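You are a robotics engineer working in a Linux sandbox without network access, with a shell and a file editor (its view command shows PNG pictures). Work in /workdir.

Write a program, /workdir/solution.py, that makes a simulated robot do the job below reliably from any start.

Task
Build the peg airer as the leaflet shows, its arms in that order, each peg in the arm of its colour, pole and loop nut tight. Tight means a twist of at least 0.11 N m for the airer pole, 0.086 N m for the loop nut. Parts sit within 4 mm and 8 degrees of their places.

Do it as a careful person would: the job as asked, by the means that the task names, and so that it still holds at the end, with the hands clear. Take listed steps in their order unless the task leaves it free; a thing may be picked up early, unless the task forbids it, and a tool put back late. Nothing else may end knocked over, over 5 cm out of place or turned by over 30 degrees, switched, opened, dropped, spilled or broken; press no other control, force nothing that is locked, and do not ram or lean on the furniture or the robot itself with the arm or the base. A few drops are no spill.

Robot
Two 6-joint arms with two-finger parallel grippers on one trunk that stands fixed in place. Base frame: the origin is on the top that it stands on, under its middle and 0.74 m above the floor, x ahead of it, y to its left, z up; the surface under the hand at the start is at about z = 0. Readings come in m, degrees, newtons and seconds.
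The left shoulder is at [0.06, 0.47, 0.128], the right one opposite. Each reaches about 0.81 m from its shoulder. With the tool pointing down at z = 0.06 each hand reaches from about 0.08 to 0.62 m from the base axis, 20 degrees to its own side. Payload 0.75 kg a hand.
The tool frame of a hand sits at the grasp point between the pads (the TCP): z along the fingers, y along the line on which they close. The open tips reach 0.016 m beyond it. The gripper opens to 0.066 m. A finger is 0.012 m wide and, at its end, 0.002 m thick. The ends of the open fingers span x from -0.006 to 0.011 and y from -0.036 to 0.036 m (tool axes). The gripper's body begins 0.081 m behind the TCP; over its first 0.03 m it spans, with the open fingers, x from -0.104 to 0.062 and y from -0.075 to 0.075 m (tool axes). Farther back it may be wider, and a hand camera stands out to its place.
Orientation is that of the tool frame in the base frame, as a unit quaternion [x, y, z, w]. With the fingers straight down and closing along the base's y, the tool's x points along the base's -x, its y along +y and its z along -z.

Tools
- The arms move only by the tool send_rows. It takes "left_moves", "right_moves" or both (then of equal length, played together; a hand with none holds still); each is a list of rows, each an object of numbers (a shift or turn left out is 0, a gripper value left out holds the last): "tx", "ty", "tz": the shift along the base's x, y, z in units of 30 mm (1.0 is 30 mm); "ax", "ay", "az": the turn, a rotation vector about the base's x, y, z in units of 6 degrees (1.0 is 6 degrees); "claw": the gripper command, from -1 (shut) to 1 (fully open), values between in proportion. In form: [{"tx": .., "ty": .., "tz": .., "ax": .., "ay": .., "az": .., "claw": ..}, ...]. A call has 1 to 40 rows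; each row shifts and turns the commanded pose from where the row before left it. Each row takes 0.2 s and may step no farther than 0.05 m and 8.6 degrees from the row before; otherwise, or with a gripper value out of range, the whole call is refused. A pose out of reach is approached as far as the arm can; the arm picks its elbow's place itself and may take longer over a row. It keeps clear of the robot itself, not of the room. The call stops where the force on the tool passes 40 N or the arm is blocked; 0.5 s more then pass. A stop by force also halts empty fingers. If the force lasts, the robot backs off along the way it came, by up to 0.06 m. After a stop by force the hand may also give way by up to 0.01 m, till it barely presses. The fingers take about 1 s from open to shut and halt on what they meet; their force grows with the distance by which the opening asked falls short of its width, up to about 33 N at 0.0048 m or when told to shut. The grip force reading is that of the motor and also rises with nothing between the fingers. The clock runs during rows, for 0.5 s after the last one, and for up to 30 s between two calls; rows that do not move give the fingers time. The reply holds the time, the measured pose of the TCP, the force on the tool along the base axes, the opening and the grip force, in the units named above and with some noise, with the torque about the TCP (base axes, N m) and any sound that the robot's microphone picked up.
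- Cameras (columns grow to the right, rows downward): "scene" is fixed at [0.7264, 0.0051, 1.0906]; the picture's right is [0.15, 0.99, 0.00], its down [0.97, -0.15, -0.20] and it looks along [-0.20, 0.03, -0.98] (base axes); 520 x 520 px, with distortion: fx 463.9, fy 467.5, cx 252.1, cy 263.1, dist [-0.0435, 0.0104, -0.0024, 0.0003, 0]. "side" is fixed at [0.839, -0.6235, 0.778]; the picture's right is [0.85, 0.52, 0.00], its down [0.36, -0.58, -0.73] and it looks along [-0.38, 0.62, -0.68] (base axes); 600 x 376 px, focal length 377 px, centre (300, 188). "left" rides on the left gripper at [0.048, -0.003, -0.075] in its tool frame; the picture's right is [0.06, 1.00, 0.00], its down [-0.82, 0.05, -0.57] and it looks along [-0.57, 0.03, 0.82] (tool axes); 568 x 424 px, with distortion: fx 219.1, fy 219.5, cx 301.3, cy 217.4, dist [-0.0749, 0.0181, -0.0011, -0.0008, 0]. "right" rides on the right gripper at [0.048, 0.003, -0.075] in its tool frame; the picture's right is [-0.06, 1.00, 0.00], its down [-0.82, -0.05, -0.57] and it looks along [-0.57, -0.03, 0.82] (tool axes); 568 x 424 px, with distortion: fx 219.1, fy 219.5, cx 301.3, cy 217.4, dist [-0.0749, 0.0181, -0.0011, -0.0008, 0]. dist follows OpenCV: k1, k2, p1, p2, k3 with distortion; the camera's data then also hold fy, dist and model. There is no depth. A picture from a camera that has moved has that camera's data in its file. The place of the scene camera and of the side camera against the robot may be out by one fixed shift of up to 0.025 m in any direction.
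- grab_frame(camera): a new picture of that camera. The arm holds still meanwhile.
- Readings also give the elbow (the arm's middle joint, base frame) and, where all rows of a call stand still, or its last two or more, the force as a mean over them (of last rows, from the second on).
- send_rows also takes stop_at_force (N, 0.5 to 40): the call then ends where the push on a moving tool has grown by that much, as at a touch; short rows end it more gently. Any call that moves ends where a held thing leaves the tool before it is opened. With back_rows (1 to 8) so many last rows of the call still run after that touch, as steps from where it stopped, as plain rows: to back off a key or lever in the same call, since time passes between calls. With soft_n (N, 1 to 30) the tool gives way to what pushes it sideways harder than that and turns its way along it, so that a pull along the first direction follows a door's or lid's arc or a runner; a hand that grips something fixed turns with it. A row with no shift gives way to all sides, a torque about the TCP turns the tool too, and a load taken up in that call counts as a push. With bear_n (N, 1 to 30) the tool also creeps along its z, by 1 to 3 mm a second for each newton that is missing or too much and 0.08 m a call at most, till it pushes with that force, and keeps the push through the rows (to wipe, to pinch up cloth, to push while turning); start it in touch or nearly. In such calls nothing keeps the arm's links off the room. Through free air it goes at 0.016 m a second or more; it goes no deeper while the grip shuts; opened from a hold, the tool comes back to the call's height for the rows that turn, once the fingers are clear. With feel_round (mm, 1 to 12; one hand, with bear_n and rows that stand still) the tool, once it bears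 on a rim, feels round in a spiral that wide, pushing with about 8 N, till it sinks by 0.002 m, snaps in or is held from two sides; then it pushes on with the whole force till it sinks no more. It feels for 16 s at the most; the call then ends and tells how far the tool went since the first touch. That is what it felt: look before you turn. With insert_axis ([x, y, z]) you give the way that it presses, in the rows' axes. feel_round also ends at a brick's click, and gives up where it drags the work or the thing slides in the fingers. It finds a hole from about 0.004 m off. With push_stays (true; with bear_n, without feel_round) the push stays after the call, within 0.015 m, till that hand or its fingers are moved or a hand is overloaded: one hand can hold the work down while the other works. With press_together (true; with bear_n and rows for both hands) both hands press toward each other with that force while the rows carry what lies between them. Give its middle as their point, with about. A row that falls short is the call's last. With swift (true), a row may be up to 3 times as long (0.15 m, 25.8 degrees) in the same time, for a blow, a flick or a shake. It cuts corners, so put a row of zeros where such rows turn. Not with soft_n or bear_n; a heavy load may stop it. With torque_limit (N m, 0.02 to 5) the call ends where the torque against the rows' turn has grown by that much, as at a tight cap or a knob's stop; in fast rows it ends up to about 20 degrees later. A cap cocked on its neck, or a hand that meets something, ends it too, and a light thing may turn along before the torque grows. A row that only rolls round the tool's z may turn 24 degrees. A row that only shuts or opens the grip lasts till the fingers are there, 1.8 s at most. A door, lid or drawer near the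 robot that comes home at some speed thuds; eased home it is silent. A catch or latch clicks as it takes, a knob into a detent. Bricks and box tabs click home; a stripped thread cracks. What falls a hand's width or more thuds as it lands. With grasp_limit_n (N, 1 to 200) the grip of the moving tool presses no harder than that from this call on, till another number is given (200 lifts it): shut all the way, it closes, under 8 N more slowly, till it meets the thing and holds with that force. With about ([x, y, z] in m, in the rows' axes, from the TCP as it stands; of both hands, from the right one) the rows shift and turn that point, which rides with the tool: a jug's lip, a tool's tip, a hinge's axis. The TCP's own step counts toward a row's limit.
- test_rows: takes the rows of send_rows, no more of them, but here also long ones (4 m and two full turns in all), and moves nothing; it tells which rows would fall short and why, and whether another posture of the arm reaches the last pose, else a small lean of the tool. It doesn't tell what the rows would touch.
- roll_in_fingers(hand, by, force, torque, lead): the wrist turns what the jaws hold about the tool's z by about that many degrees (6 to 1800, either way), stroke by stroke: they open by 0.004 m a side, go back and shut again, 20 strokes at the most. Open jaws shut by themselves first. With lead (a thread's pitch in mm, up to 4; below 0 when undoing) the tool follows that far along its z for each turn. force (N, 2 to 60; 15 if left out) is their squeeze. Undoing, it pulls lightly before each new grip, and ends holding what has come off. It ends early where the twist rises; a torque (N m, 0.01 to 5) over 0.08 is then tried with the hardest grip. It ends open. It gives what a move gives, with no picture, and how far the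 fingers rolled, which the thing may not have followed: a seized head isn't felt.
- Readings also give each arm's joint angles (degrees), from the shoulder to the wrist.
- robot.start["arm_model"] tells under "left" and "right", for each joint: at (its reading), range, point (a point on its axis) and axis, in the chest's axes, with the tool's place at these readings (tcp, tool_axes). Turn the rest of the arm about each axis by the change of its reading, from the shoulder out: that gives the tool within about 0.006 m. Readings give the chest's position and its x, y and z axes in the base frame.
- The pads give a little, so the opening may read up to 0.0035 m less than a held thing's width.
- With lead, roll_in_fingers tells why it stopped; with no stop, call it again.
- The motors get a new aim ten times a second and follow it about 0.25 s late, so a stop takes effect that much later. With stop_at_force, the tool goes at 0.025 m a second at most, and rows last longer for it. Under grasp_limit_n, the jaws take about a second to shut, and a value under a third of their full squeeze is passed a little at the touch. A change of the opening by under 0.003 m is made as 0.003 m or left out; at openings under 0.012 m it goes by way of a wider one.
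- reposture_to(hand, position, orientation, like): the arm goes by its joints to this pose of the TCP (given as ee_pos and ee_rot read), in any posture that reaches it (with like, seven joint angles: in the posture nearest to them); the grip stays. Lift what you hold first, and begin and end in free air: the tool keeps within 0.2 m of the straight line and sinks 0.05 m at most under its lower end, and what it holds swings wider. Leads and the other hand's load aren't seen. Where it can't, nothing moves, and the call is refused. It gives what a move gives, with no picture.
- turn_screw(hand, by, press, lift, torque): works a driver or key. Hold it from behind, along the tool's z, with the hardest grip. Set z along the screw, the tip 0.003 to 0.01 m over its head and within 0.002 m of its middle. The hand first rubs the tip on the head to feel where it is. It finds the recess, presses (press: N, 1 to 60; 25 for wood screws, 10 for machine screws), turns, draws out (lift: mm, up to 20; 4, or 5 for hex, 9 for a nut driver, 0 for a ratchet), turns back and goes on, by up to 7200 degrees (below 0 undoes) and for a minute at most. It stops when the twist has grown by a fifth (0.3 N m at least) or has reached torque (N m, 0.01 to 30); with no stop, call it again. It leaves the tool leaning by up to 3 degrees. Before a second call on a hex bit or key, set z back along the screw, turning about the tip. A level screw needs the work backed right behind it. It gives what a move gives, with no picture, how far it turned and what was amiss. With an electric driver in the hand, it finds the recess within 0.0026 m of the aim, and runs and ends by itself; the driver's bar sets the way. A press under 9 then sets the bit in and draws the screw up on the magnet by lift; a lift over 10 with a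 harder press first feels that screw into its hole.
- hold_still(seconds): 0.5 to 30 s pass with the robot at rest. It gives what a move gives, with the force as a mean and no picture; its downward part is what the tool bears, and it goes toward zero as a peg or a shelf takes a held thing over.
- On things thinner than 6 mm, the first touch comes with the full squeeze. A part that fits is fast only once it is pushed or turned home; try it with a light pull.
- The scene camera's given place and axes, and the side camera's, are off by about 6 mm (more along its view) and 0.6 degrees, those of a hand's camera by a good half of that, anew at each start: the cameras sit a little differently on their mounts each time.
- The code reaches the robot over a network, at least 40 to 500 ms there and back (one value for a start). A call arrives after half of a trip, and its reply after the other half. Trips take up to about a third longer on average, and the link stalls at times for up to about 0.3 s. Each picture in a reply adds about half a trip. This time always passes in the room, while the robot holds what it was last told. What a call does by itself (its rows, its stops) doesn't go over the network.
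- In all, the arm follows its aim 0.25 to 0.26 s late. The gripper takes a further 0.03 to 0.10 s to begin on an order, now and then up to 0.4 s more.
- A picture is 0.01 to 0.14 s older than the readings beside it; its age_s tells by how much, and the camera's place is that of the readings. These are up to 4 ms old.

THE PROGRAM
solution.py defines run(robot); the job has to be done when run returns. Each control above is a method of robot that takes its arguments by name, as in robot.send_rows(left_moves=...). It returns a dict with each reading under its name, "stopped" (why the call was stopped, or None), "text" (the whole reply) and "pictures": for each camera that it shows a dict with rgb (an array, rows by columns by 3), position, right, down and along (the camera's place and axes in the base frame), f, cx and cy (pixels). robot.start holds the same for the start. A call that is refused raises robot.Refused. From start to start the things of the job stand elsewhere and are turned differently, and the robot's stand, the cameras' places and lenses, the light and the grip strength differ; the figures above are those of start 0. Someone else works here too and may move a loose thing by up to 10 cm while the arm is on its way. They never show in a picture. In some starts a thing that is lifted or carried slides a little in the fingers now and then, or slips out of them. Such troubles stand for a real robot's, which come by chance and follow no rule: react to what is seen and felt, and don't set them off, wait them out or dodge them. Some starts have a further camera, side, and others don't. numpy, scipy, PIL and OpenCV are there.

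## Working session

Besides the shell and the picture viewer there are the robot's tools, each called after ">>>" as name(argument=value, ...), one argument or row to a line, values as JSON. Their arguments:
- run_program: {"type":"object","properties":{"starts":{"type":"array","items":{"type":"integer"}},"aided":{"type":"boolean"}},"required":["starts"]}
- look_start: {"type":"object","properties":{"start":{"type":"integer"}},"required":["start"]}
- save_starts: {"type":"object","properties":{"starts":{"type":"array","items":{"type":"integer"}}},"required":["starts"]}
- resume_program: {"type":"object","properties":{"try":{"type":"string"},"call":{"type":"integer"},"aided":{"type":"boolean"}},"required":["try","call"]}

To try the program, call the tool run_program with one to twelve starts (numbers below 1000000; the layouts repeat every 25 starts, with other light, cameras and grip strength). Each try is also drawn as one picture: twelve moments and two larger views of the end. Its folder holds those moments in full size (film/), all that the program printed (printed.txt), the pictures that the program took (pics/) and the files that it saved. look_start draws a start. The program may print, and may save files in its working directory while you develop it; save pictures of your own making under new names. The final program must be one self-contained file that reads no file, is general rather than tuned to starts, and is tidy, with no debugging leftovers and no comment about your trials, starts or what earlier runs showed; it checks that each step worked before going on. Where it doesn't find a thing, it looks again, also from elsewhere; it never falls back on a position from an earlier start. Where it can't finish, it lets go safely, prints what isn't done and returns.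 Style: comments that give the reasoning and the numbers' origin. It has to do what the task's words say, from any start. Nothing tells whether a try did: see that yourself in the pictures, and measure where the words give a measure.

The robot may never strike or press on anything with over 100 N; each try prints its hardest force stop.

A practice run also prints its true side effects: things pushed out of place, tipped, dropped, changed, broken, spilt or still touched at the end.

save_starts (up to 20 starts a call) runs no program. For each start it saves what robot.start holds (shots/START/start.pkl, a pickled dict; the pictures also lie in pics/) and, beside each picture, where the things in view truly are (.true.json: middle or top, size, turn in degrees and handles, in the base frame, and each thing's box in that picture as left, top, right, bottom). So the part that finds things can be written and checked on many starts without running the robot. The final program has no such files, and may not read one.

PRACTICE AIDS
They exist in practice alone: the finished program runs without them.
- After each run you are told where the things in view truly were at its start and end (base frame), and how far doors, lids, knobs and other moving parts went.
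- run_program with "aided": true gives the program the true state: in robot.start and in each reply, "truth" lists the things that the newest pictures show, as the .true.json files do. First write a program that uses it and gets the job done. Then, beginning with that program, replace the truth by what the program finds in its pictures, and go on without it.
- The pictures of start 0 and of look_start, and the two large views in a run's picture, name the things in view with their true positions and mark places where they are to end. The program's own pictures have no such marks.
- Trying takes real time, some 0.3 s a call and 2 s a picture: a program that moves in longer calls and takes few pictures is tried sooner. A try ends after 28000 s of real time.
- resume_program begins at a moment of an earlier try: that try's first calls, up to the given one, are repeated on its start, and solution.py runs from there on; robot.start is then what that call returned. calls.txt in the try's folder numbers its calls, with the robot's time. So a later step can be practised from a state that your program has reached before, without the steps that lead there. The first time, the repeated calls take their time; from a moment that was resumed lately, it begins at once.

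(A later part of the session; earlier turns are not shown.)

```bash
cd /workdir && sed -n 420,863p src/g_job.py
```

```text
            if not plan and any(then.min() < np.inf for _, then in self.scene.mounts(arm, body, goal, rise)):
                # It may be hemmed in. Pegs topple at a touch, so they are moved away rather than shaved past.
                gaps = {part: body.distance(apply(part.T, part.points)).min()
                        for part in self.places if part not in (body, *self.built)}
                near = sorted((part for part in gaps if gaps[part] < 0.03),
                              key=lambda part: (part.kind != 'peg', gaps[part]))
                if not near or near[0].kind != 'peg':
                    plan = self.scene.plan(arms, body, goal, rise, lenient=True)
                if not plan and near:
                    self.shift(near[0])
                    continue
            if not plan:
                break
            taker, way, stop = plan
            if self.take(taker, body, way):
                taker.chances = 2 * (stop is None)
                self.withdraw(taker)
                if stop is None:
                    return
                self.put_down(taker, stop)
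        body.strayed = True
        raise Trouble(f'the {body} cannot be picked up')

    def insert(self, arm, base, offset):
        """Sets the load in at its place, given in the frame of the base, and returns that place as it was turned."""
        body = arm.load
        clear, rim, floor = SEATS[body.kind] if base in self.built else SEATS['peg']._replace(floor=5 * MM)
        arm.chances -= 1
        goal = upright(base.T @ offset)
        offset = offset @ inv(goal) @ self.carry(arm, goal, clear + HOVER)
        arm.retreat = HOVER * Z
        # Load and base are measured twice on the way down, each time in one picture, so that the arm's errors cancel.
        views, guess = [], base.T
        for heights in ([clear], [rim]) if clear == rim else ([clear, rim + 4 * MM], [rim]):
            views.append(self.see_load(arm))
            base.T = guess
            seen = (self.see_bar(base, views) if base.kind == 'arm' else
                    self.refit([base], views, (1.5, 1.5, 0.2, 0.1, 0.1, 3), frame(goal[:3, 3])))
            if not seen and base in self.built and self.in_sight([base], views[-1:]) and not self.see_airer(views):
                self.foot.strayed = True
                raise Trouble('the airer is not where it was')
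            goal = upright(base.T @ offset)
            for height in heights:
                over = shifted(goal, (height + 5 * MM) * Z)
                distance, angle = apart(arm.tool() @ arm.held, over)
                if distance > 4 * MM or angle > 1.5:
                    arm.line(over @ inv(arm.held))
                arm.retreat = (clear + HOVER - height) * Z
        # The point that is steered is the one that meets the rim: a peg's shank, or the bottom of any other part.
        lead = Z * (clear - rim)
        arm.settle(apply(arm.held, lead), apply(over, lead), height=2.5 * MM)
        arm.retreat = (clear + HOVER) * Z
        place = apply(goal, lead)
        met = arm.seat(apply(arm.held, lead), place, place[2] + rim, place[2] + floor,
                       (4.5 if body.kind == 'arm' else 7) * MM, (4 if base.kind == 'arm' else 6) * MM)
        view = self.see_load(arm)
        if base.kind == 'arm':
            self.see_bar(base, [view])
        off = apply(body.T, lead) - apply(base.T @ offset, lead)
        note('  height', off / MM, met)
        # A part that sits on the rim is still high; a peg may lean in its ring, since pressing will right it.
        leeway = 7 * MM if base.kind == 'arm' else max(3 * MM, 0.3 * (rim - floor))
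        if not met or norm(off[:2]) > 9 * MM or off[2] > floor + leeway:
            arm.retreat = (clear + HOVER - off[2]) * Z
            raise Trouble(f'the {body} did not go in')
        arm.retreat = max(clear + HOVER, arm.grip.rise) * Z
        return offset

    def persist(self, step, *arguments):
        """Runs a step; after a mishap it backs the hands off and runs it again."""
        self.scene.shunned = []
        for tries_left in range(5, -1, -1):
            try:
                for arm in self.arms:
                    self.back_off(arm)
                for arm in self.arms:
                    if arm.load and arm.chances <= 0:
                        self.unload(arm)
                if self.foot.strayed:
                    self.find_airer()
                return step(*arguments)
            except Trouble as trouble:
                note('TROUBLE', trouble)
                self.mishaps += 1
                self.scene.shunned.append(self.bound_for)
                if not tries_left or self.mishaps > 25:
                    raise

    def back_off(self, arm):
        """Frees a hand from wherever a step left it."""
        if arm.load is self.foot:
            arm.load = None
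        if arm.has_slipped():
            self.set_back(arm)
        if arm.retreat is not None:
            if not arm.load:
                arm.jaws(arm.width + 0.012)
            self.withdraw(arm)

    def mount(self, arm, body, base):
        """Fetches a part, sets it in on its base, and checks that it stays there."""
        if body in self.built:
            return
        note('mount', body)
        if arm.load is not body:
            self.fetch(arm, body, self.place(body, base))
        self.places[body] = self.places[base] @ self.insert(arm, base, inv(self.places[base]) @ self.places[body])
        self.built.append(body)
        if body.kind in ('pole', 'nut', 'peg'):
            self.loose.add(body)
        self.let_go(arm)
        self.inspect([self.look(arm)])

    # ------------------------------------------------------------ the steps

    def drag_foot(self):
        """Slides the foot, which is laid out too far away to build on, to the work spot."""
        scene, foot, grip = self.scene, self.foot, GRIPS['foot'][0]
        spot, stud = scene.canopy.T[:3, 3], grip.pose[:3, 3]
        for attempt in range(6):
            # With the foot's x along the way, the grip's turns put a finger behind the stud, to push it.
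            foot.T = frame(foot.T[:3, 3] * [1, 1, 0], rz(bearing(spot - foot.T[:3, 3])))
            gap = spot - foot.T[:3, 3]
            note('drag', gap / MM)
            # It may stop a little short, but hardly any nearer to the leaflet.
            if norm(gap + 2 * MM * X) < (5 + attempt) * MM:
                return
            goal = shifted(foot.T, gap)
            options = [(*cheapest(scene.picks(arm, foot, grip), scene.puts(arm, foot, grip, goal, grip.rise)), arm)
                       for arm in self.arms if not arm.load]
            cost, way, arm = min(options, key=first)
            if cost == np.inf:
                break
            note('  plan', arm.name, cost, grip.leans[way.lean], grip.turns[way.turn])
            if not self.take(arm, foot, way):
                continue
            for _ in range(6):
                gap = (spot - apply(arm.tool() @ arm.held, stud)) * [1, 1, 0]
                # The 8 mm stud reads about 7 mm; less means that it is working its way out of the pads.
                if norm(gap) > 1.5 * MM and arm.width > 6.3 * MM:
                    n = int(norm(gap) / (7 * MM)) + 1
                    path = [arm.joints(shifted(arm.tool(), gap * k / n)) for k in range(1, n + 1)]
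                    arm.steer([arm.aim + q - arm.q for q in path[:9] if q is not None], 1)
            self.let_go(arm)
            foot.T = frame(apply(foot.T, stud) * [1, 1, 0])
            if not self.refit([foot], [self.look(arm)], (4, 4, 0, 0, 0, 0), enough=0.5):
                self.search(foot)
        raise Trouble('the foot cannot be brought within reach of both hands')

    def clear_spot(self):
        """Moves the pegs that the airer would stand over or shut in, while they can still be reached."""
        scene, grip = self.scene, GRIPS['peg'][0]
        spot = scene.canopy.T[:3, 3]
        for peg in sorted(self.pegs, key=lambda peg: -peg.T[2, 2] - norm(peg.T[:3, 3] - spot)):
            out = norm((apply(peg.T, peg.points) - spot)[:, :2]).min()
            with scene.imagining(present=[scene.canopy]):
                shut_in = out < 0.15 or out < 0.22 and all(way.cost > 8 for way in scene.picks(self.left, peg, grip))
            if out < 0.22: note('near', peg, out / MM, shut_in)
            if shut_in:
                self.shift(peg)

    def screw(self, body, stroke, whole):
        """Screws the pole or the nut down in strokes of the wrist, till it is tight.

        Its thread takes about whole degrees in all. Tightness much earlier than that would be a jam.
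        """
        arm, grip = self.left, GRIPS[body.kind][0]
        starts = [grasp(grip, turn, 0) for turn in grip.turns if arm.joints(body.T @ grasp(grip, turn, 0)) is not None]
        if not starts:
            raise Trouble(f'the {body} is out of reach')
        hold = min(starts, key=lambda hold: abs(arm.joints(body.T @ hold)[5] + stroke / 2 - 20))
        self.hover(arm, arm.raised(body.T @ hold, grip.rise - SEATS[body.kind].floor), body)
        T = upright(body.T) @ hold
        arm.jaws(grip.width + 0.022)
        arm.retreat = grip.rise * Z
        axis = np.r_[body.T[:2, 3], (self.places[body] @ grip.pose)[2, 3] + 2.5 * MM]
        arm.line(shifted(T, axis - apply(T, PAD * Z)))
        torques = [0]
        for _ in range(20):
            arm.settle(PAD * Z, axis, 1.3 * MM, 2.5 * MM)
            arm.pinch(body, grip.width)
            turns, centres = [], []
            while arm.aim[5] < stroke / 2 - 5 and not tight(torques):
                # The last stretch goes in small steps, so as not to overtighten. Each stroke first bears down a little.
                free = torques[-1] < 0.14 and self.turned[body] < whole - 150
                step = min(48 if free else 15, stroke / 2 - arm.aim[5])
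                arm.roll(step, 0 if turns else arm.lowering(4 * MM))
                self.turned[body] += step
                turns.append(arm.q[5])
                torques.append(arm.reply[arm.name + '_moment'][2])
                centres.append(apply(arm.tool(), PAD * Z) - axis)
            note('  stroke', arm.width / MM, np.mean(centres, 0) / MM, torques[-len(centres):], self.turned[body])
            arm.jaws(grip.width + 0.022)
            self.places[body] = frame(self.places[body][:3, 3], rz(bearing((inv(self.foot.T) @ arm.tool())[:3, 0])))
            self.stand_airer(self.foot.T)
            if tight(torques):
                break
            if len(turns) > 3:
                # A wrist that is off the thread's axis is pulled round in a circle; the next stroke moves toward its
                # middle.
                swing = np.exp(-1j * DEG * np.array(turns))
                middle = np.linalg.lstsq(np.c_[swing ** 0, swing], np.array(centres) @ [1, 1j, 0], rcond=None)[0][0]
                axis[:2] += np.clip([0.6 * middle.real, 0.6 * middle.imag], -2 * MM, 2 * MM)
            arm.roll(-stroke, arm.lowering(-4 * MM, 0))
        if not tight(torques) or self.turned[body] < 0.45 * whole:
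            raise Trouble(f'the {body} does not screw down')
        print(f'The {body} is screwed down with {np.mean(torques[-2:]):.2f} N m.')
        self.loose.discard(body)
        self.withdraw(arm)
        self.inspect([self.look(arm)])

    def turn_hub(self, bar, by):
        """Pushes the bar round with the shut fingers, 0.1 m from the pole; clockwise, which cannot loosen the pole."""
        arm, scene = self.right, self.scene
        start = bearing(bar.T[:3, 0])
        # The fingers come down 16 degrees behind the bar, and touch it at 6.
        spots = [self.foot.T[:3, 3] + rz(start + a) @ [0.1, 0, 0.135] for a in np.linspace(16, 6 - by, 22)]
        sweeps = np.array([[frame(P, pointing(heading, lean)) @ frame(-PAD) for P in spots]
                           for heading in range(0, 360, 20) for lean in range(-40, 41, 10)])
        costs = scene.costs(arm, sweeps[:, 0], [0.05 * Z] * len(sweeps), 0)
        with scene.imagining(set(self.bars) & set(self.built)):
            costs += sum(scene.costs(arm, sweeps[:, k], [0.05 * Z] * len(sweeps), 0) for k in (7, 14, 21))
        note('turn hub', by, costs.min(), costs.argmin())
        if costs.min() == np.inf:
            raise Trouble('the hub cannot be turned')
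        tools = list(sweeps[costs.argmin()])
        self.move(arm, arm.joints(shifted(tools[0], 0.05 * Z)))
        arm.jaws(0)
        arm.retreat = 0.05 * Z
        arm.line(tools[0])
        # Should the sweep break off, the airer has to be looked for again.
        self.foot.strayed = True
        arm.follow([arm.joints(T) for T in tools + tools[-2:-4:-1]])
        self.foot.strayed = False
        self.stand_airer(self.foot.T @ frame(R=rz(-by)))
        self.withdraw(arm)
        self.inspect([self.look(arm)])

    def fit_pole(self):
        if self.pole not in self.built and apart(self.foot.T, self.scene.canopy.T)[0] > 0.015:
            self.drag_foot()
        self.mount(self.left, self.pole, self.foot)
        self.screw(self.pole, 300, 1100)

    def handy_pocket(self):
        """The direction of the pocket that the right hand fills best."""
        directions = range(240, 300, 5)
        pockets = [frame(self.foot.T[:3, 3], rz(d)) @ self.places[self.bars[0]] for d in directions]
        costs = [min(then.min() for _, then in self.scene.mounts(self.right, self.bars[0], T, 0.03)) for T in pockets]
        note('direction', np.array(costs))
        return directions[2 + np.argmin(np.convolve(np.minimum(costs, 20), np.ones(5), 'valid'))]

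    def fit_hub(self, direction):
        """Sets the hub on the pole with a pocket in that direction."""
        if self.hub not in self.built:
            self.stand_airer(frame(self.foot.T[:3, 3], rz(direction)))
        self.mount(self.left, self.hub, self.pole)

    def fit_bar(self, direction):
        """Fits the next bar in the leaflet's order, after turning the hub till its pocket lies in that direction."""
        def ahead(bar):
            """How far clockwise the bar's pocket has to go, from -25 to 335 degrees."""
            return wrap(bearing(self.place(bar, self.foot)[:3, 0]) - direction - 155) + 155

        bar = self.right.load or next(bar for bar in self.bars if bar not in self.built)
        for _ in range(7):
            handles = [bar for bar in self.bars if bar in self.built]
            if not handles:
                # The first bar may have any pocket, so it takes the nearest.
                self.stand_airer(self.foot.T @ frame(R=rz(-72 * round(ahead(bar) / 72))))
            if ahead(bar) < 12 or not handles or self.right.load:
                return self.mount(self.right, bar, self.hub)
            handle = min(handles, key=ahead)
            self.turn_hub(handle, min(ahead(bar), 72 + ahead(handle), 85))
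        raise Trouble('the hub does not turn')

    def fit_nut(self):
        self.mount(self.left, self.nut, self.disc)
        # Strokes of half a turn bring the fingers back to either side of the loop.
        self.screw(self.nut, 180, 2200)

    def reach_head(self, arm, peg, T, retreat, alone=True):
        """Puts the open fingers round the head of a peg in its ring, and returns where that head is when it is home."""
        self.hover(arm, shifted(T, retreat), peg, alone)
        head = apply(peg.T, HEAD)
        arm.jaws(HEAD_WIDTH + 0.014)
        arm.retreat = retreat
        arm.line(shifted(T, head + MM * Z - apply(T, PAD)))
        arm.settle(PAD, head, height=1.5 * MM)
        return apply(self.place(peg, self.mates[peg]), HEAD)

    def press_pair(self, peg):
        """Presses the peg home while the other hand does the same to one across the airer.

        A peg takes 5 to 25 N, and 10 N on one ring alone would tip the airer over. Both are held by the head, which
        keeps them from jamming askew.
        """
        arms, k = [self.right, self.left], self.pegs.index(peg)
        options = []
        for partner in self.pegs[k - 2], self.pegs[k - 3]:
            for pair in (peg, partner), (partner, peg):
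                cost, holds = self.scene.presses(arms, pair, [self.place(peg, self.foot) for peg in pair])
                options.append((cost + 2 * (partner not in self.loose), pair, holds))
        cost, pair, holds = min(options, key=first)
        note('press', *pair, np.array([o[0] for o in options]), [round(np.arccos(-T[2, 2]) / DEG) for T, _ in holds or ()])
        if cost == np.inf:
            raise Trouble(f'the {peg} cannot be pressed home')
        homes = {}
        for arm, peg, hold in reversed(list(zip(arms, pair, holds))):
            homes[arm] = self.reach_head(arm, peg, *hold, alone=arm is self.left)[2]
        for arm, peg in zip(arms, pair):
            arm.pinch(peg, HEAD_WIDTH)
        # The bars bend under the push, so a head that is home reads 2 mm low; that hand then eases off by 5 N.
        bear, proud = [arm.pressing(PAD) for arm in arms], np.full(2, np.inf)
        for force in range(4, 25, 4):
            before = proud
            proud = np.array([bear[k](force - 5 * (before[k] < -2 * MM)) - homes[arms[k]] for k in (0, 1)])
            note('  proud', proud / MM, [arm.width for arm in arms])
            if max(before + proud) < -2.5 * MM:
                break
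        self.tries.update(pair)
        self.askew = {}
        for arm in arms:
            arm.steer(arm.aims([arm.q]))
        for arm in arms:
            arm.jaws(HEAD_WIDTH + 0.014)
        for arm in arms:
            self.withdraw(arm)
        for arm, peg in zip(arms, pair):
            self.check_peg(peg, [self.look(arm)])
        peek(self, pair)

    def check_peg(self, peg, views):
        """Notes whether the peg is home, if the views show it; the limits keep inside the task's 4 mm and 8 degrees."""
        self.see_airer(views)
        if self.see_peg(peg, views):
            proud = apply(peg.T - self.place(peg, self.mates[peg]), HEAD)[2]
            note('  home?', peg, proud / MM, np.arccos(peg.T[2, 2]) / DEG)
            (self.loose.add if proud > 2.2 * MM or peg.T[2, 2] < np.cos(7 * DEG) else self.loose.discard)(peg)
        self.stand_airer(self.foot.T)

    def fit_peg(self):
        """Sets the next peg into the ring of its colour or, once all are in, presses one home."""
        missing = [peg for peg in self.pegs if peg not in self.built]
        if missing:
            peg = self.left.load or missing[0]
            self.mount(self.left, peg, self.mates[peg])
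        else:
            self.press_pair(min((peg for peg in self.pegs if peg in self.loose), key=self.tries.__getitem__))

    def pegs_to_do(self):
        return any(peg not in self.built or peg in self.loose and self.tries[peg] < 3 for peg in self.pegs)

    def check_all(self):
        """Looks the whole airer over from above the nut, in three directions, and notes what is left to put right."""
        arm, views = self.left, []
        nut = self.nut.T[:3, 3]
        above = arm.joints(arm.raised(frame(nut, pointing(bearing(nut - arm.shoulder))), 0.08))
        for roll in (-120, 0, 120):
            self.move(arm, None if above is None else above + JOINT[5] * roll)
            views.append(self.look(arm))
        self.inspect(views)
        for peg in self.pegs:
            self.check_peg(peg, views)
        # A bar can swing 4 degrees in its pocket, which is 9 mm at its ring and over 4 mm at its middle. The pockets
        # are hidden now, so the tongues' mean shift tells the hub's turn; the nut has dragged them 0.2 mm clockwise.
        poses = []
        for bar in self.bars:
            place = bar.T
            if self.refit([bar], views, (1, 2, 1, 0.5, 0.5, 4), place, swings(place, rz, (-3, 3))):
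                poses.append(inv(place) @ bar.T)
            bar.T = place
        if len(poses) == len(self.bars):
            hub_turn = (np.mean([T[1, 3] for T in poses]) + 0.2 * MM) / POCKET
            skews = {bar: (T[1, 0] - hub_turn) * RING for bar, T in zip(self.bars, poses)}
            note('skew', np.array(list(skews.values())) / MM)
            self.askew = {bar: skew for bar, skew in skews.items() if abs(skew) > 2.7 * MM and self.tries[bar] < 2}

    def straighten(self):
        """Swings each skewed bar back into line with its pocket, by the head of its peg."""
        while self.askew:
            bar, skew = self.askew.popitem()
            peg = self.mates[bar]
            self.tries[bar] += 1
            options = [(*self.scene.presses([arm], [peg], [self.place(peg, self.foot)]), arm) for arm in self.arms]
            _, holds, arm = min(options, key=first)
            note('straighten', bar, skew / MM, arm.name)
            if holds:
                home = self.reach_head(arm, peg, *holds[0])
                point = apply(inv(arm.tool()), home) * [1, 0, 1]
                arm.pinch(peg, HEAD_WIDTH)
                arm.settle(point, home - skew * bar.T[:3, 1], 0.7 * MM, 4 * MM)
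                arm.jaws(HEAD_WIDTH + 0.014)
                self.withdraw(arm)
                self.stand_airer(self.foot.T)

    def build(self):
        """The steps, in the leaflet's order."""
        scene = self.scene
        self.survey()
        spy('survey', self)
        standing = [apply(thing.T, thing.points) for thing in scene.things] + [[arm.shoulder for arm in self.arms]]
        scene.table = Delaunay(np.concatenate(standing)[:, :2])
        scene.canopy = Body('canopy', None, frame(scene.work_spot(self.arms, self.leaflet, self.trays)))
        note('spot', scene.canopy.T[:3, 3] / MM)
        self.persist(self.clear_spot)
        self.persist(self.drag_foot)
        self.persist(self.fit_pole)
        direction = self.handy_pocket()
        self.persist(self.fit_hub, direction)
        while set(self.bars) - set(self.built):
            self.persist(self.fit_bar, direction)
        self.persist(self.mount, self.left, self.disc, self.hub)
        self.persist(self.fit_nut)
        while self.pegs_to_do() or self.askew:
            while self.pegs_to_do():
                self.persist(self.fit_peg)
            self.persist(self.straighten)
            self.persist(self.check_all)

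    def finish(self):
        """Empties the hands, brings them clear and says what is not done."""
        # The second round is for a hand that met a mishap, or had the other one in its way.
        for last_round, arm in itertools.product((False, True), self.arms):
            try:
                self.back_off(arm)
                if arm.load:
                    self.unload(arm)
                self.move(arm, PARK, False)
            except Trouble as trouble:
                if last_round:
                    print(f'The {arm.name} hand is not clear: {trouble}.')
        for part in self.pole, self.hub, *self.bars, self.disc, self.nut, *self.pegs:
            if part not in self.built or part in self.loose:
                print(f'Not done: the {part} is not {"fast" if part in self.built else "fitted"}.')


def run(robot):
    job = Job(robot)
    try:
        job.build()
    except Trouble as trouble:
        print(f'Stopped, because {trouble}.')
    job.finish()
```

```bash
cd /workdir && cat src/f_plan.py
```

```text
# ---------------------------------------------------------------- planning

def skin(low, high):
    """Points at most 18 mm apart on the faces of a box that is given in mm."""
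    P = np.array(list(itertools.product(*[np.linspace(a, b, (b - a) // 18 + 2) for a, b in zip(low, high)])))
    return P[((P == low) | (P == high)).any(1)] * MM


# The hand, for keeping clear of things: its two slides, the camera and the motor, after the robot's description.
HOUSING = np.concatenate([skin((-35, 24, -110), (30, 75, -62)), skin((-35, -75, -110), (30, -24, -62)),
                          skin((30, -25, -112), (62, 25, -72)), skin((-112, -28, -140), (30, 28, -81))])
FINGER = np.r_[np.linspace([(8, 0, 16), (8, 2.5, 16), (-1, 0, 16), (-1, 2.5, 16)],
                           [(20, 0, -37), (20, 22, -37), (-28, 0, -54), (-28, 22, -54)], 10).reshape(-1, 3) * MM,
               KNUCKLE]
# The middle of the pads in the tool's frame: the ends of the fingers lie 3 mm off its axis and 16 mm beyond the TCP.
PAD = np.array([3, 0, 9]) * MM

# The ways to hold each part: where the pads go on it, its width there, the hand's turns and leans to choose from (see
# pointing), how far to rise to get clear, a cost for using it to set the part in (infinite: only for moving it about),
# and by how much the pads stay short of that point.
Grip = collections.namedtuple('Grip', 'pose width turns leans rise drawback short', defaults=[0, 0])
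ALL_ROUND = range(0, 360, 12)
CROSSWISE = [*range(-144, -47, 8), *range(48, 145, 8)]
GRIPS = {
    # The foot is wider than the jaws, so it is dragged by its stud.
    'foot': [Grip(frame(Z * 30.7 * MM), 8 * MM, (*range(66, 115, 12), *range(246, 295, 12)), range(-32, 33, 8), 0.05)],
    'pole': [Grip(frame(Z * 79 * MM), 22 * MM, ALL_ROUND, range(-120, 121, 10), 0.095)],
    'hub': [Grip(frame(Z * 33 * MM), 22 * MM, ALL_ROUND, range(-40, 41, 5), 0.05)],
    # A bar is held near its tongue, which a slip then moves least; one that has fallen over, by its side or back.
    'arm': [Grip(frame(np.array([13, 0, 25]) * MM), 12 * MM, (0, 180), range(-42, 43, 4), 0.04),
            Grip(frame(np.array([44, 0, 25]) * MM), 12 * MM, (0, 180), range(-42, 43, 4), 0.04, 4),
            *[Grip(frame(np.array([x, 0, 25]) * MM, rx(roll)), width * MM, (0, 180), range(-48, 49, 8),
                   0.05, np.inf, 2 * MM) for x in (28, 48) for roll, width in ((90, 14), (-90, 14), (180, 12))]],
    'disc': [Grip(frame(Z * 10 * MM), 52 * MM, ALL_ROUND, range(-40, 41, 5), 0.05)],
    # The fingers pass on either side of the nut's loop, or come from the side when it lies flat.
    'nut': [Grip(frame(Z * 11 * MM), 26 * MM, (0, 180), range(-120, 121, 5), 0.07),
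            Grip(frame(Z * 11 * MM), 26 * MM, (-30, -15, 15, 30, 150, 165, 195, 210), range(-40, 41, 5), 0.07, 3),
            Grip(frame(Z * 7 * MM), 26 * MM, (90, 270), CROSSWISE, 0.07)],
    # A peg goes by its head; one that lies awkwardly, by its clip or with the fingertips.
    'peg': [Grip(frame(Z * 70 * MM), 26 * MM, ALL_ROUND, range(-144, 145, 8), 0.08),
            Grip(frame(Z * 75 * MM), 26 * MM, ALL_ROUND, range(-48, 49, 8), 0.08, 1),
            Grip(frame(Z * 38 * MM), 12.5 * MM, ALL_ROUND, CROSSWISE, 0.05, np.inf),
            Grip(frame(Z * 70 * MM), 26 * MM, ALL_ROUND, CROSSWISE, 0.04, np.inf, 5 * MM)],
}
# The poses in which a part can be let go on the table to take it another way. A bar that has fallen over is let go part
# of the way round, with its ring on the table, and rolls onto the next face.
STOPS = {'pole': [frame(), frame(Z * 11 * MM, ry(90))], 'hub': [frame()], 'disc': [frame()],
         'nut': [frame(), frame(Z * 14 * MM, rx(100))], 'peg': [frame(Z * 7 * MM, ry(85)), frame()],
         'arm': [frame(Z * MM, ry(7.5))] + [frame(Z * height * MM, ry(pitch) @ rx(side * roll))
                                            for height, pitch, roll in ((38, 22, 18), (68, 35, 12), (80, 28, 105))
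                                            for side in (1, -1)]}
HEAD, HEAD_WIDTH = 76 * MM * Z, 26 * MM     # the top of a peg
# The turn after which a part fits again; round parts are tried every 12 degrees.
PERIOD = {'foot': 360, 'pole': 12, 'hub': 72, 'arm': 360, 'disc': 12, 'nut': 12, 'peg': 12}
# The hand's lean at which its camera sees both the part and the place it goes to, and the leeway on that.
LIKED_LEAN = {'pole': (0, 10), 'hub': (5, 25), 'arm': (-18, 20), 'disc': (5, 25), 'nut': (0, 20), 'peg': (25, 45)}
# A way to take a part: indices into the grip's turns and leans, the gap beside each finger, and whether the hand comes
# along its fingers rather than from above.
Way = collections.namedtuple('Way', 'cost turn lean spare slanted grip')


def grasp(grip, turn, lean):
    """The tool's frame in the frame of the part."""
    return grip.pose @ frame(R=pointing(turn, lean)) @ frame(-PAD - grip.short * Z)


def settled(body, T):
    """The pose that a body comes to when it is let go in the pose T: a bar drops onto its nearest face."""
    if body.kind != 'arm':
        return T
    face = max((rest[0] for rest in RESTS['arm'][1:]), key=lambda rest: rest[2, :3] @ T[2, :3])
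    return frame(T[:3, 3] * [1, 1, 0], rz(bearing(T[:3, 0]))) @ face


def cheapest(ways, then):
    """The least cost, with its way, of taking a part and then doing what costs then[turn, lean]."""
    return min([(way.cost + then[way.turn, way.lean], way) for way in ways], default=(np.inf, None))


def approach(arm, T, retreat, lenient=False):
    """Postures along a straight retreat from the tool frame T, or None where the arm cannot follow it."""
    path = []
    for share in (0, 0.2, 0.55, 1):
        q = arm.joints(shifted(T, retreat * share), 0.604 if lenient else 0.598)
        if q is None or (path and max(abs(q - path[-1])) > 30):
            return None
        # Leave room for corrections: off the joints' ends, a folded elbow and a straight wrist.
        if q[2] > 141 or not 15 - 5 * lenient < q[4] < 118 + 3 * lenient or max(abs(q[[3, 5]])) > 160 + 8 * lenient:
            return None
        path.append(q)
    return path


def spheres(arm, path, width):
    """The centres of spheres that cover the arm in each posture of the path, and their radii."""
    hand = np.concatenate(fingers(FINGER, min(width, OPEN)) + [HOUSING])
    P = []
    for q in path:
        T, (_, (shoulder, _, elbow, wrist, _, _), axes) = arm.tool(q), arm.chain(q)
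        crook, wide = shoulder + rz(q[0]) @ ry(q[1]) @ (UPPER_ARM * Z), 18 * MM * axes[2]
        bends = [shoulder, crook + wide, elbow + wide, elbow - wide, crook - wide, shoulder,
                 elbow, wrist, apply(T, -0.14 * Z)]
        links = np.delete(np.linspace(bends[:-1], bends[1:], 8), [2, 5], 1).reshape(-1, 3)
        P.append(np.r_[apply(T, hand), links])
    return np.array(P), np.repeat([0, 5 * MM, 40 * MM], [2 * len(FINGER), len(HOUSING), len(links)])


class Limb:
    """An arm as an obstacle for the other one, with 20 mm to spare."""

    def __init__(self, arm, path):
        P, radius = spheres(arm, path, OPEN)
        self.T, self.points, self.radius = frame(), P.reshape(-1, 3), np.tile(radius, len(P)) + 0.02
        self.tree = KDTree(self.points)

    def distance(self, P):
        distance, nearest = self.tree.query(P)
        return distance - self.radius[nearest]


class Scene:
    """What is on the table, and how to move among it. Lenient plans accept closer shaves, as a last resort."""

    def __init__(self):
        self.things = []
        self.shunned = []       # tool frames at which something went wrong; a new try keeps off them
        self.rack = None        # the parts tray, with its rack for five pegs
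        self.table = None       # the area that is surely table top: the hull of all that stands on it
        self.canopy = None      # the room that the airer needs

    def gaps(self, P, radius, skip=None):
        """The least gap of each set of spheres to the table and to each thing, up to 40 mm."""
        gaps = [(P[..., 2] - radius).min(-1)]
        for thing in self.things:
            if thing is not skip:
                corners, margin = apply(thing.T, thing.points), 0.04 + radius[:, None]
                near = np.all((P > corners.min(0) - margin) & (P < corners.max(0) + margin), -1)
                distance = np.ones(near.shape)
                distance[near] = thing.distance(P[near])
                gaps.append((distance - radius).min(-1))
        return np.minimum(np.stack(gaps, -1), 0.04)

    def arm_gaps(self, arm, path, width):
        return self.gaps(*spheres(arm, path, width), arm.load)

    def body_gaps(self, body, poses):
        return self.gaps(np.array([apply(T, body.points) for T in poses]), np.zeros(len(body.points)), body)

    def route(self, arm, goal):
        """A path by the joints to the goal, which lifts the shoulder on the way as far as it takes to pass clear."""
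        t = np.linspace(0, 1, 41)[:, None]
        best = 0, None
        for lift, fold in itertools.product((0, 4, 8, 13, 20, 30, 40), (0, 0.8)):
            path = arm.q + (goal - arm.q) * (t - 0.9 * np.sin(2 * np.pi * t) / (2 * np.pi))
            path += np.sin(np.pi * t) * [0, -lift, np.clip(135 - path[20, 2], 0, fold * lift), 0, 0, 0]
            gaps = self.arm_gaps(arm, path, arm.width)
            if arm.load:
                gaps = np.minimum(gaps, self.body_gaps(arm.load, [arm.tool(q) @ arm.held for q in path]))
            # Ask for 25 mm of air, but near either end only for what the hand has there.
            needed = np.clip(np.minimum(gaps[0] + 0.08 * t, gaps[-1] + 0.08 * (1 - t)), MM, 0.025)
            room = np.min(1 + (gaps - needed)[2:-2] / np.maximum(needed[2:-2], 5 * MM))
            best = max(best, (room, path), key=first)
            if room > 0.85:
                break
        if best[1] is None:
            note('  route', arm.q, goal, gaps.min(0) / MM, gaps.argmin(0))
            raise Trouble(f'the {arm.name} arm has no clear way')
        return best[1]

    def costs(self, arm, tools, retreats, width, lenient=False):
        """How awkward each tool frame is to come to and leave; infinite where it cannot be done."""
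        tips = np.concatenate(fingers(FINGER[:4], width))
        paths = [approach(arm, T, retreat, lenient) if T[2, 2] < 0.1 and apply(T, tips)[:, 2].min() > -MM else None
                 for T, retreat in zip(tools, retreats)]
        reached = [k for k, path in enumerate(paths) if path]
        costs = np.full(len(paths), np.inf)
        if reached:
            q = np.array([paths[k] for k in reached])
            gaps = self.arm_gaps(arm, q.reshape(-1, 6), width).reshape(len(q), 4, -1).min(1)
            # Rolls near their ends, a stretched elbow and a straight wrist make the hand less exact.
            strain = (q[..., 3] / 200) ** 2 + (q[..., 5] / 250) ** 4
            strain += ((np.maximum([52, 40] - q[..., [2, 4]], 0) / [15, 30]) ** 2).sum(-1)
            crowding = 3 * np.exp(-gaps / (6 * MM)).sum(1)
            costs[reached] = np.where(gaps.min(1) > (-4 * MM if lenient else MM), strain.max(1) + crowding, np.inf)
            for k, T in itertools.product(reached, self.shunned):
                distance, angle = apart(tools[k], T)
                costs[k] += 3 * (distance < 0.1) * max(1 - angle / 25, 0)
        return costs

    @contextlib.contextmanager
    def imagining(self, absent=(), present=()):
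        """The scene without some of its things and with some others."""
        real = self.things
        self.things = [thing for thing in real if thing not in absent] + list(present)
        try:
            yield
        finally:
            self.things = real

    def grasps(self, arm, grip, pose, spare, slanted=False, lenient=False):
        """The cost of each grasp, by turn and lean, on a body in that pose."""
        tools = [pose @ grasp(grip, turn, lean) for turn in grip.turns for lean in grip.leans]
        retreats = [grip.rise * (-T[:3, 2] if slanted else Z) for T in tools]
        costs = self.costs(arm, tools, retreats, grip.width + 2 * spare, lenient)
        # Nothing but the body may come between the fingertips as they shut.
        shut, reached = np.concatenate(fingers(FINGER[:12], grip.width + 4 * MM)), np.flatnonzero(costs < np.inf)
        if len(reached):
            gaps = self.gaps(np.array([apply(tools[k], shut) for k in reached]), np.zeros(len(shut)))
            costs[reached[gaps.min(1) < -MM]] = np.inf
        return costs.reshape(-1, len(grip.leans))

    def lifts(self, body, retreat):
        """Whether the body comes free along the retreat; what it stands or hangs in only lets it go straight up."""
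        gaps = self.body_gaps(body, [shifted(body.T, retreat * share) for share in np.linspace(0, 1, 26)])
        return np.all((gaps[0] < -2 * MM) & (body.T[2, 2] > 0.98 and norm(retreat[:2]) == 0) | (gaps[5:] > -MM))

    def picks(self, arm, body, grip, lenient=False):
        """Each way to take the body up from where it is."""
        ways = []
        for spare, slanted in [(8 * MM, False), (4 * MM, False), (5 * MM, True)]:
            if not ways if slanted else self.lifts(body, grip.rise * Z):
                costs = self.grasps(arm, grip, body.T, spare, slanted, lenient) + (spare < 8 * MM)
                for i, j in np.argwhere(costs < np.inf):
                    T = body.T @ grasp(grip, grip.turns[i], grip.leans[j])
                    if not slanted or self.lifts(body, -grip.rise * T[:3, 2]):
                        ways.append(Way(costs[i, j], i, j, spare, slanted, grip))
        return ways

    def puts(self, arm, body, grip, pose, rise):
        """The cost, by the grasp's turn and lean, of letting go in that pose or in one that looks alike."""
        period = PERIOD[body.kind]
        turns = grip.turns if period == 360 else ALL_ROUND
        with self.imagining([body]):
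            costs = self.grasps(arm, grip._replace(turns=turns, rise=rise), shifted(pose, 6 * MM * Z), 4 * MM)
        return np.array([costs[abs(wrap(np.array(turns) - turn, period)) <= 6].min(0) for turn in grip.turns])

    def holes(self):
        """The poses of pegs that hang in the rack, whose holes are 43 mm apart."""
        return [self.rack.T @ frame(np.array([-103, 43 * k, 9.5]) * MM) for k in range(-2, 3)]

    def free_holes(self, peg):
        """Those in which the peg would touch nothing but the rack."""
        return [T for T in self.holes() if np.sum(self.body_gaps(peg, [T]) < 4 * MM) == 1]

    def free_places(self, body, arms, rest):
        """Poses in which the body can rest on the table or a tray, the roomiest places first."""
        def distance(P):
            return np.min([thing.distance(P) for thing in self.things if thing is not body], 0)

        corners = apply(rest, body.points)
        rest = shifted(rest, -(corners.min(0) + corners.max(0)) / 2 * [1, 1, 0])
        radius = min(np.ptp(corners, axis=0)[:2].max() / 2 + 0.012, 0.05)
        patch = np.concatenate([circle(24) * r for r in np.linspace(0, radius, 6)])
        P = np.array(list(itertools.product(np.arange(0.28, 0.7, 0.02), np.arange(-0.6, 0.6, 0.02), (0, 4 * MM))))
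        # A place has level ground under it, nothing on it, and is well outside the airer.
        on_table = self.table.find_simplex((P[:, None] + patch)[..., :2]).min(1) >= 0
        borne = (P[:, 2] == 0) | (distance(P[:, None] + patch - MM * Z).max(1) < 0)
        empty = distance(P[:, None] + np.r_[patch + MM * Z, patch + 0.015 * Z]).min(1) > 0
        P = P[on_table & borne & empty & (norm(P - self.canopy.T[:3, 3]) > 0.22)]
        headroom = distance(P[:, None] + np.outer(np.arange(0.09, 0.3, 0.04), Z)).min(1)
        P, worth = P[headroom > 0.03], headroom[headroom > 0.03]
        # A hand can lean most freely about 0.45 m from its shoulder.
        for arm in arms:
            worth -= 2 * (norm((P - arm.shoulder)[:, :2]) - 0.45) ** 2
        for _ in range(8):
            if len(P):
                best = P[worth.argmax()]
                poses = [frame(best, rz(turn)) @ rest for turn in range(0, 360, 30)]
                shadows = [apply(T, body.points) * [1, 1, 0] + (best[2] + 2 * MM) * Z for T in poses]
                yield [T for T, S in zip(poses, shadows)
                       if distance(S).min() > MM and self.table.find_simplex(S[:, :2]).min() >= 0]
                P, worth = P[norm(P - best) > 0.06], worth[norm(P - best) > 0.06]

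    def mounts(self, arm, body, goal, rise):
        """For each grip that will do for setting the body in, the cost by the grasp's turn and lean."""
        liked, within = LIKED_LEAN[body.kind]
        return [(grip, self.puts(arm, body, grip, goal, rise)
                 + ((np.array(grip.leans) - liked) / within) ** 2 + grip.drawback)
                for grip in GRIPS[body.kind] if grip.drawback < np.inf]

    def plan(self, arms, body, goal, rise, lenient=False):
        """How to take the body so that the first arm can set it in at goal: (arm, way, where to put it down first)."""
        mounts = self.mounts(arms[0], body, goal, rise)
        cost, way = min((cheapest(self.picks(arms[0], body, grip, lenient), then) for grip, then in mounts), key=first)
        if cost < np.inf:
            note('  direct', body, cost, way.grip.leans[way.lean], way[3:5], way.grip.drawback, lenient)
            return arms[0], way, None
        return self.detour(arms, body, mounts, rise, lenient)

    def retake(self, arm, body, mounts):
        """The least cost of taking an imagined body for one of the mounts."""
        with self.imagining(present=[body]):
            return min(np.min(self.grasps(arm, grip, body.T, 8 * MM) + then) for grip, then in mounts)

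    def detour(self, arms, body, mounts, rise, lenient=False):
        """How to move the body to where the first arm can take it for one of the mounts: (arm, way, pose), or None.

        Pegs go into the rack if they can. The search ends at a good enough cost, and grows less choosy as it goes on.
        """
        # A peg that stands on its tip topples at a touch, so it is given a wide berth.
        standing = [peg for peg in self.things if peg.kind == 'peg' and peg.T[2, 3] < 3 * MM and peg.T[2, 2] > 0.9]
        berths = [Body('berth', None, peg.T) for peg in standing if peg is not body and not lenient]
        rests = STOPS[body.kind][:1 if body.kind == 'peg' else 5]
        if body.kind == 'arm' and body.T[2, 2] < -0.7:
            # A bar on its back takes two moves; the first only brings it onto its side.
            rests, mounts = STOPS['arm'][5:], [(grip, 0) for grip in GRIPS['arm'][2:4]]
        for arm, grip in itertools.product(arms, GRIPS[body.kind]):
            ways = self.picks(arm, body, grip, lenient)
            if not ways:
                continue
            best, enough = (np.inf, None, None), 10
            with self.imagining([body], [self.canopy, *berths]):
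                holes = self.free_holes(body) if grip is GRIPS['peg'][0] else []
                places = [self.free_places(body, {arm, arms[0]}, rest) for rest in rests]
                for stops in itertools.chain([holes], *places):
                    for stop in stops:
                        cost, way = cheapest(ways, self.mounts(arm, body, stop, rise)[0][1] if stops is holes else
                                             self.puts(arm, body, grip, stop, 0.04))
                        if cost < best[0]:
                            cost += self.retake(arms[0], Body(body.kind, body.colour, settled(body, stop)), mounts)
                            best = min(best, (cost, way, stop), key=first)
                    if best[0] < enough:
                        break
                    enough += 0.5
            if best[0] < np.inf:
                note('  via', body, best[2][:3, 3] / MM, best[2][2, 2], best[0], grip.leans[best[1].lean], grip.width, grip.short, lenient)
                return arm, *best[1:]

    def presses(self, arms, pegs, homes):
        """The cost, and each arm's tool frame and retreat, for holding two pegs by their heads at the same time."""
        total, chosen, limbs = 0, [], []
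        ways = np.array(list(itertools.product(range(0, 360, 15), range(5, 66, 10))))
        for arm, peg, home in zip(arms, pegs, homes):
            tools = [frame(apply(home, HEAD), pointing(*way)) @ frame(-PAD) for way in ways]
            retreats = [0.055 * unit(Z - 2 * T[:3, 2]) for T in tools]
            with self.imagining([peg], limbs):
                costs = self.costs(arm, tools, retreats, 38 * MM) + ((ways[:, 1] - 25) / 25) ** 2
            if costs.min() == np.inf:
                return np.inf, None
            total += costs.min()
            chosen.append((tools[costs.argmin()], retreats[costs.argmin()]))
            limbs.append(Limb(arm, approach(arm, *chosen[-1])))
        return total, chosen

    def work_spot(self, arms, leaflet, trays):
        """Where to build: the left hand must reach straight down onto the nut, which it can within 0.53 m of its
        shoulder.

        The spot is as near to the right arm as that allows, with the foot off the trays and the pegs' tips off the
        leaflet.
        """
        P = np.array(list(itertools.product(np.arange(0.3, 0.55, 3 * MM), np.arange(-0.1, 0.25, 3 * MM), [0])))
        rim = P[:, None] + circle(48) * 0.068 + 3 * MM * Z
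        tips = P[:, None] + circle(48) * 0.155 + 0.083 * Z
        P = P[np.min([apply(inv(leaflet.T), tips)[..., 2]] + [tray.distance(rim) for tray in trays], (0, 2)) > 4 * MM]
        left, right = [norm((P - arm.shoulder)[:, :2]) for arm in arms]
        return P[np.argmin(right + 5 * np.maximum(left - 0.53, 0))]
```

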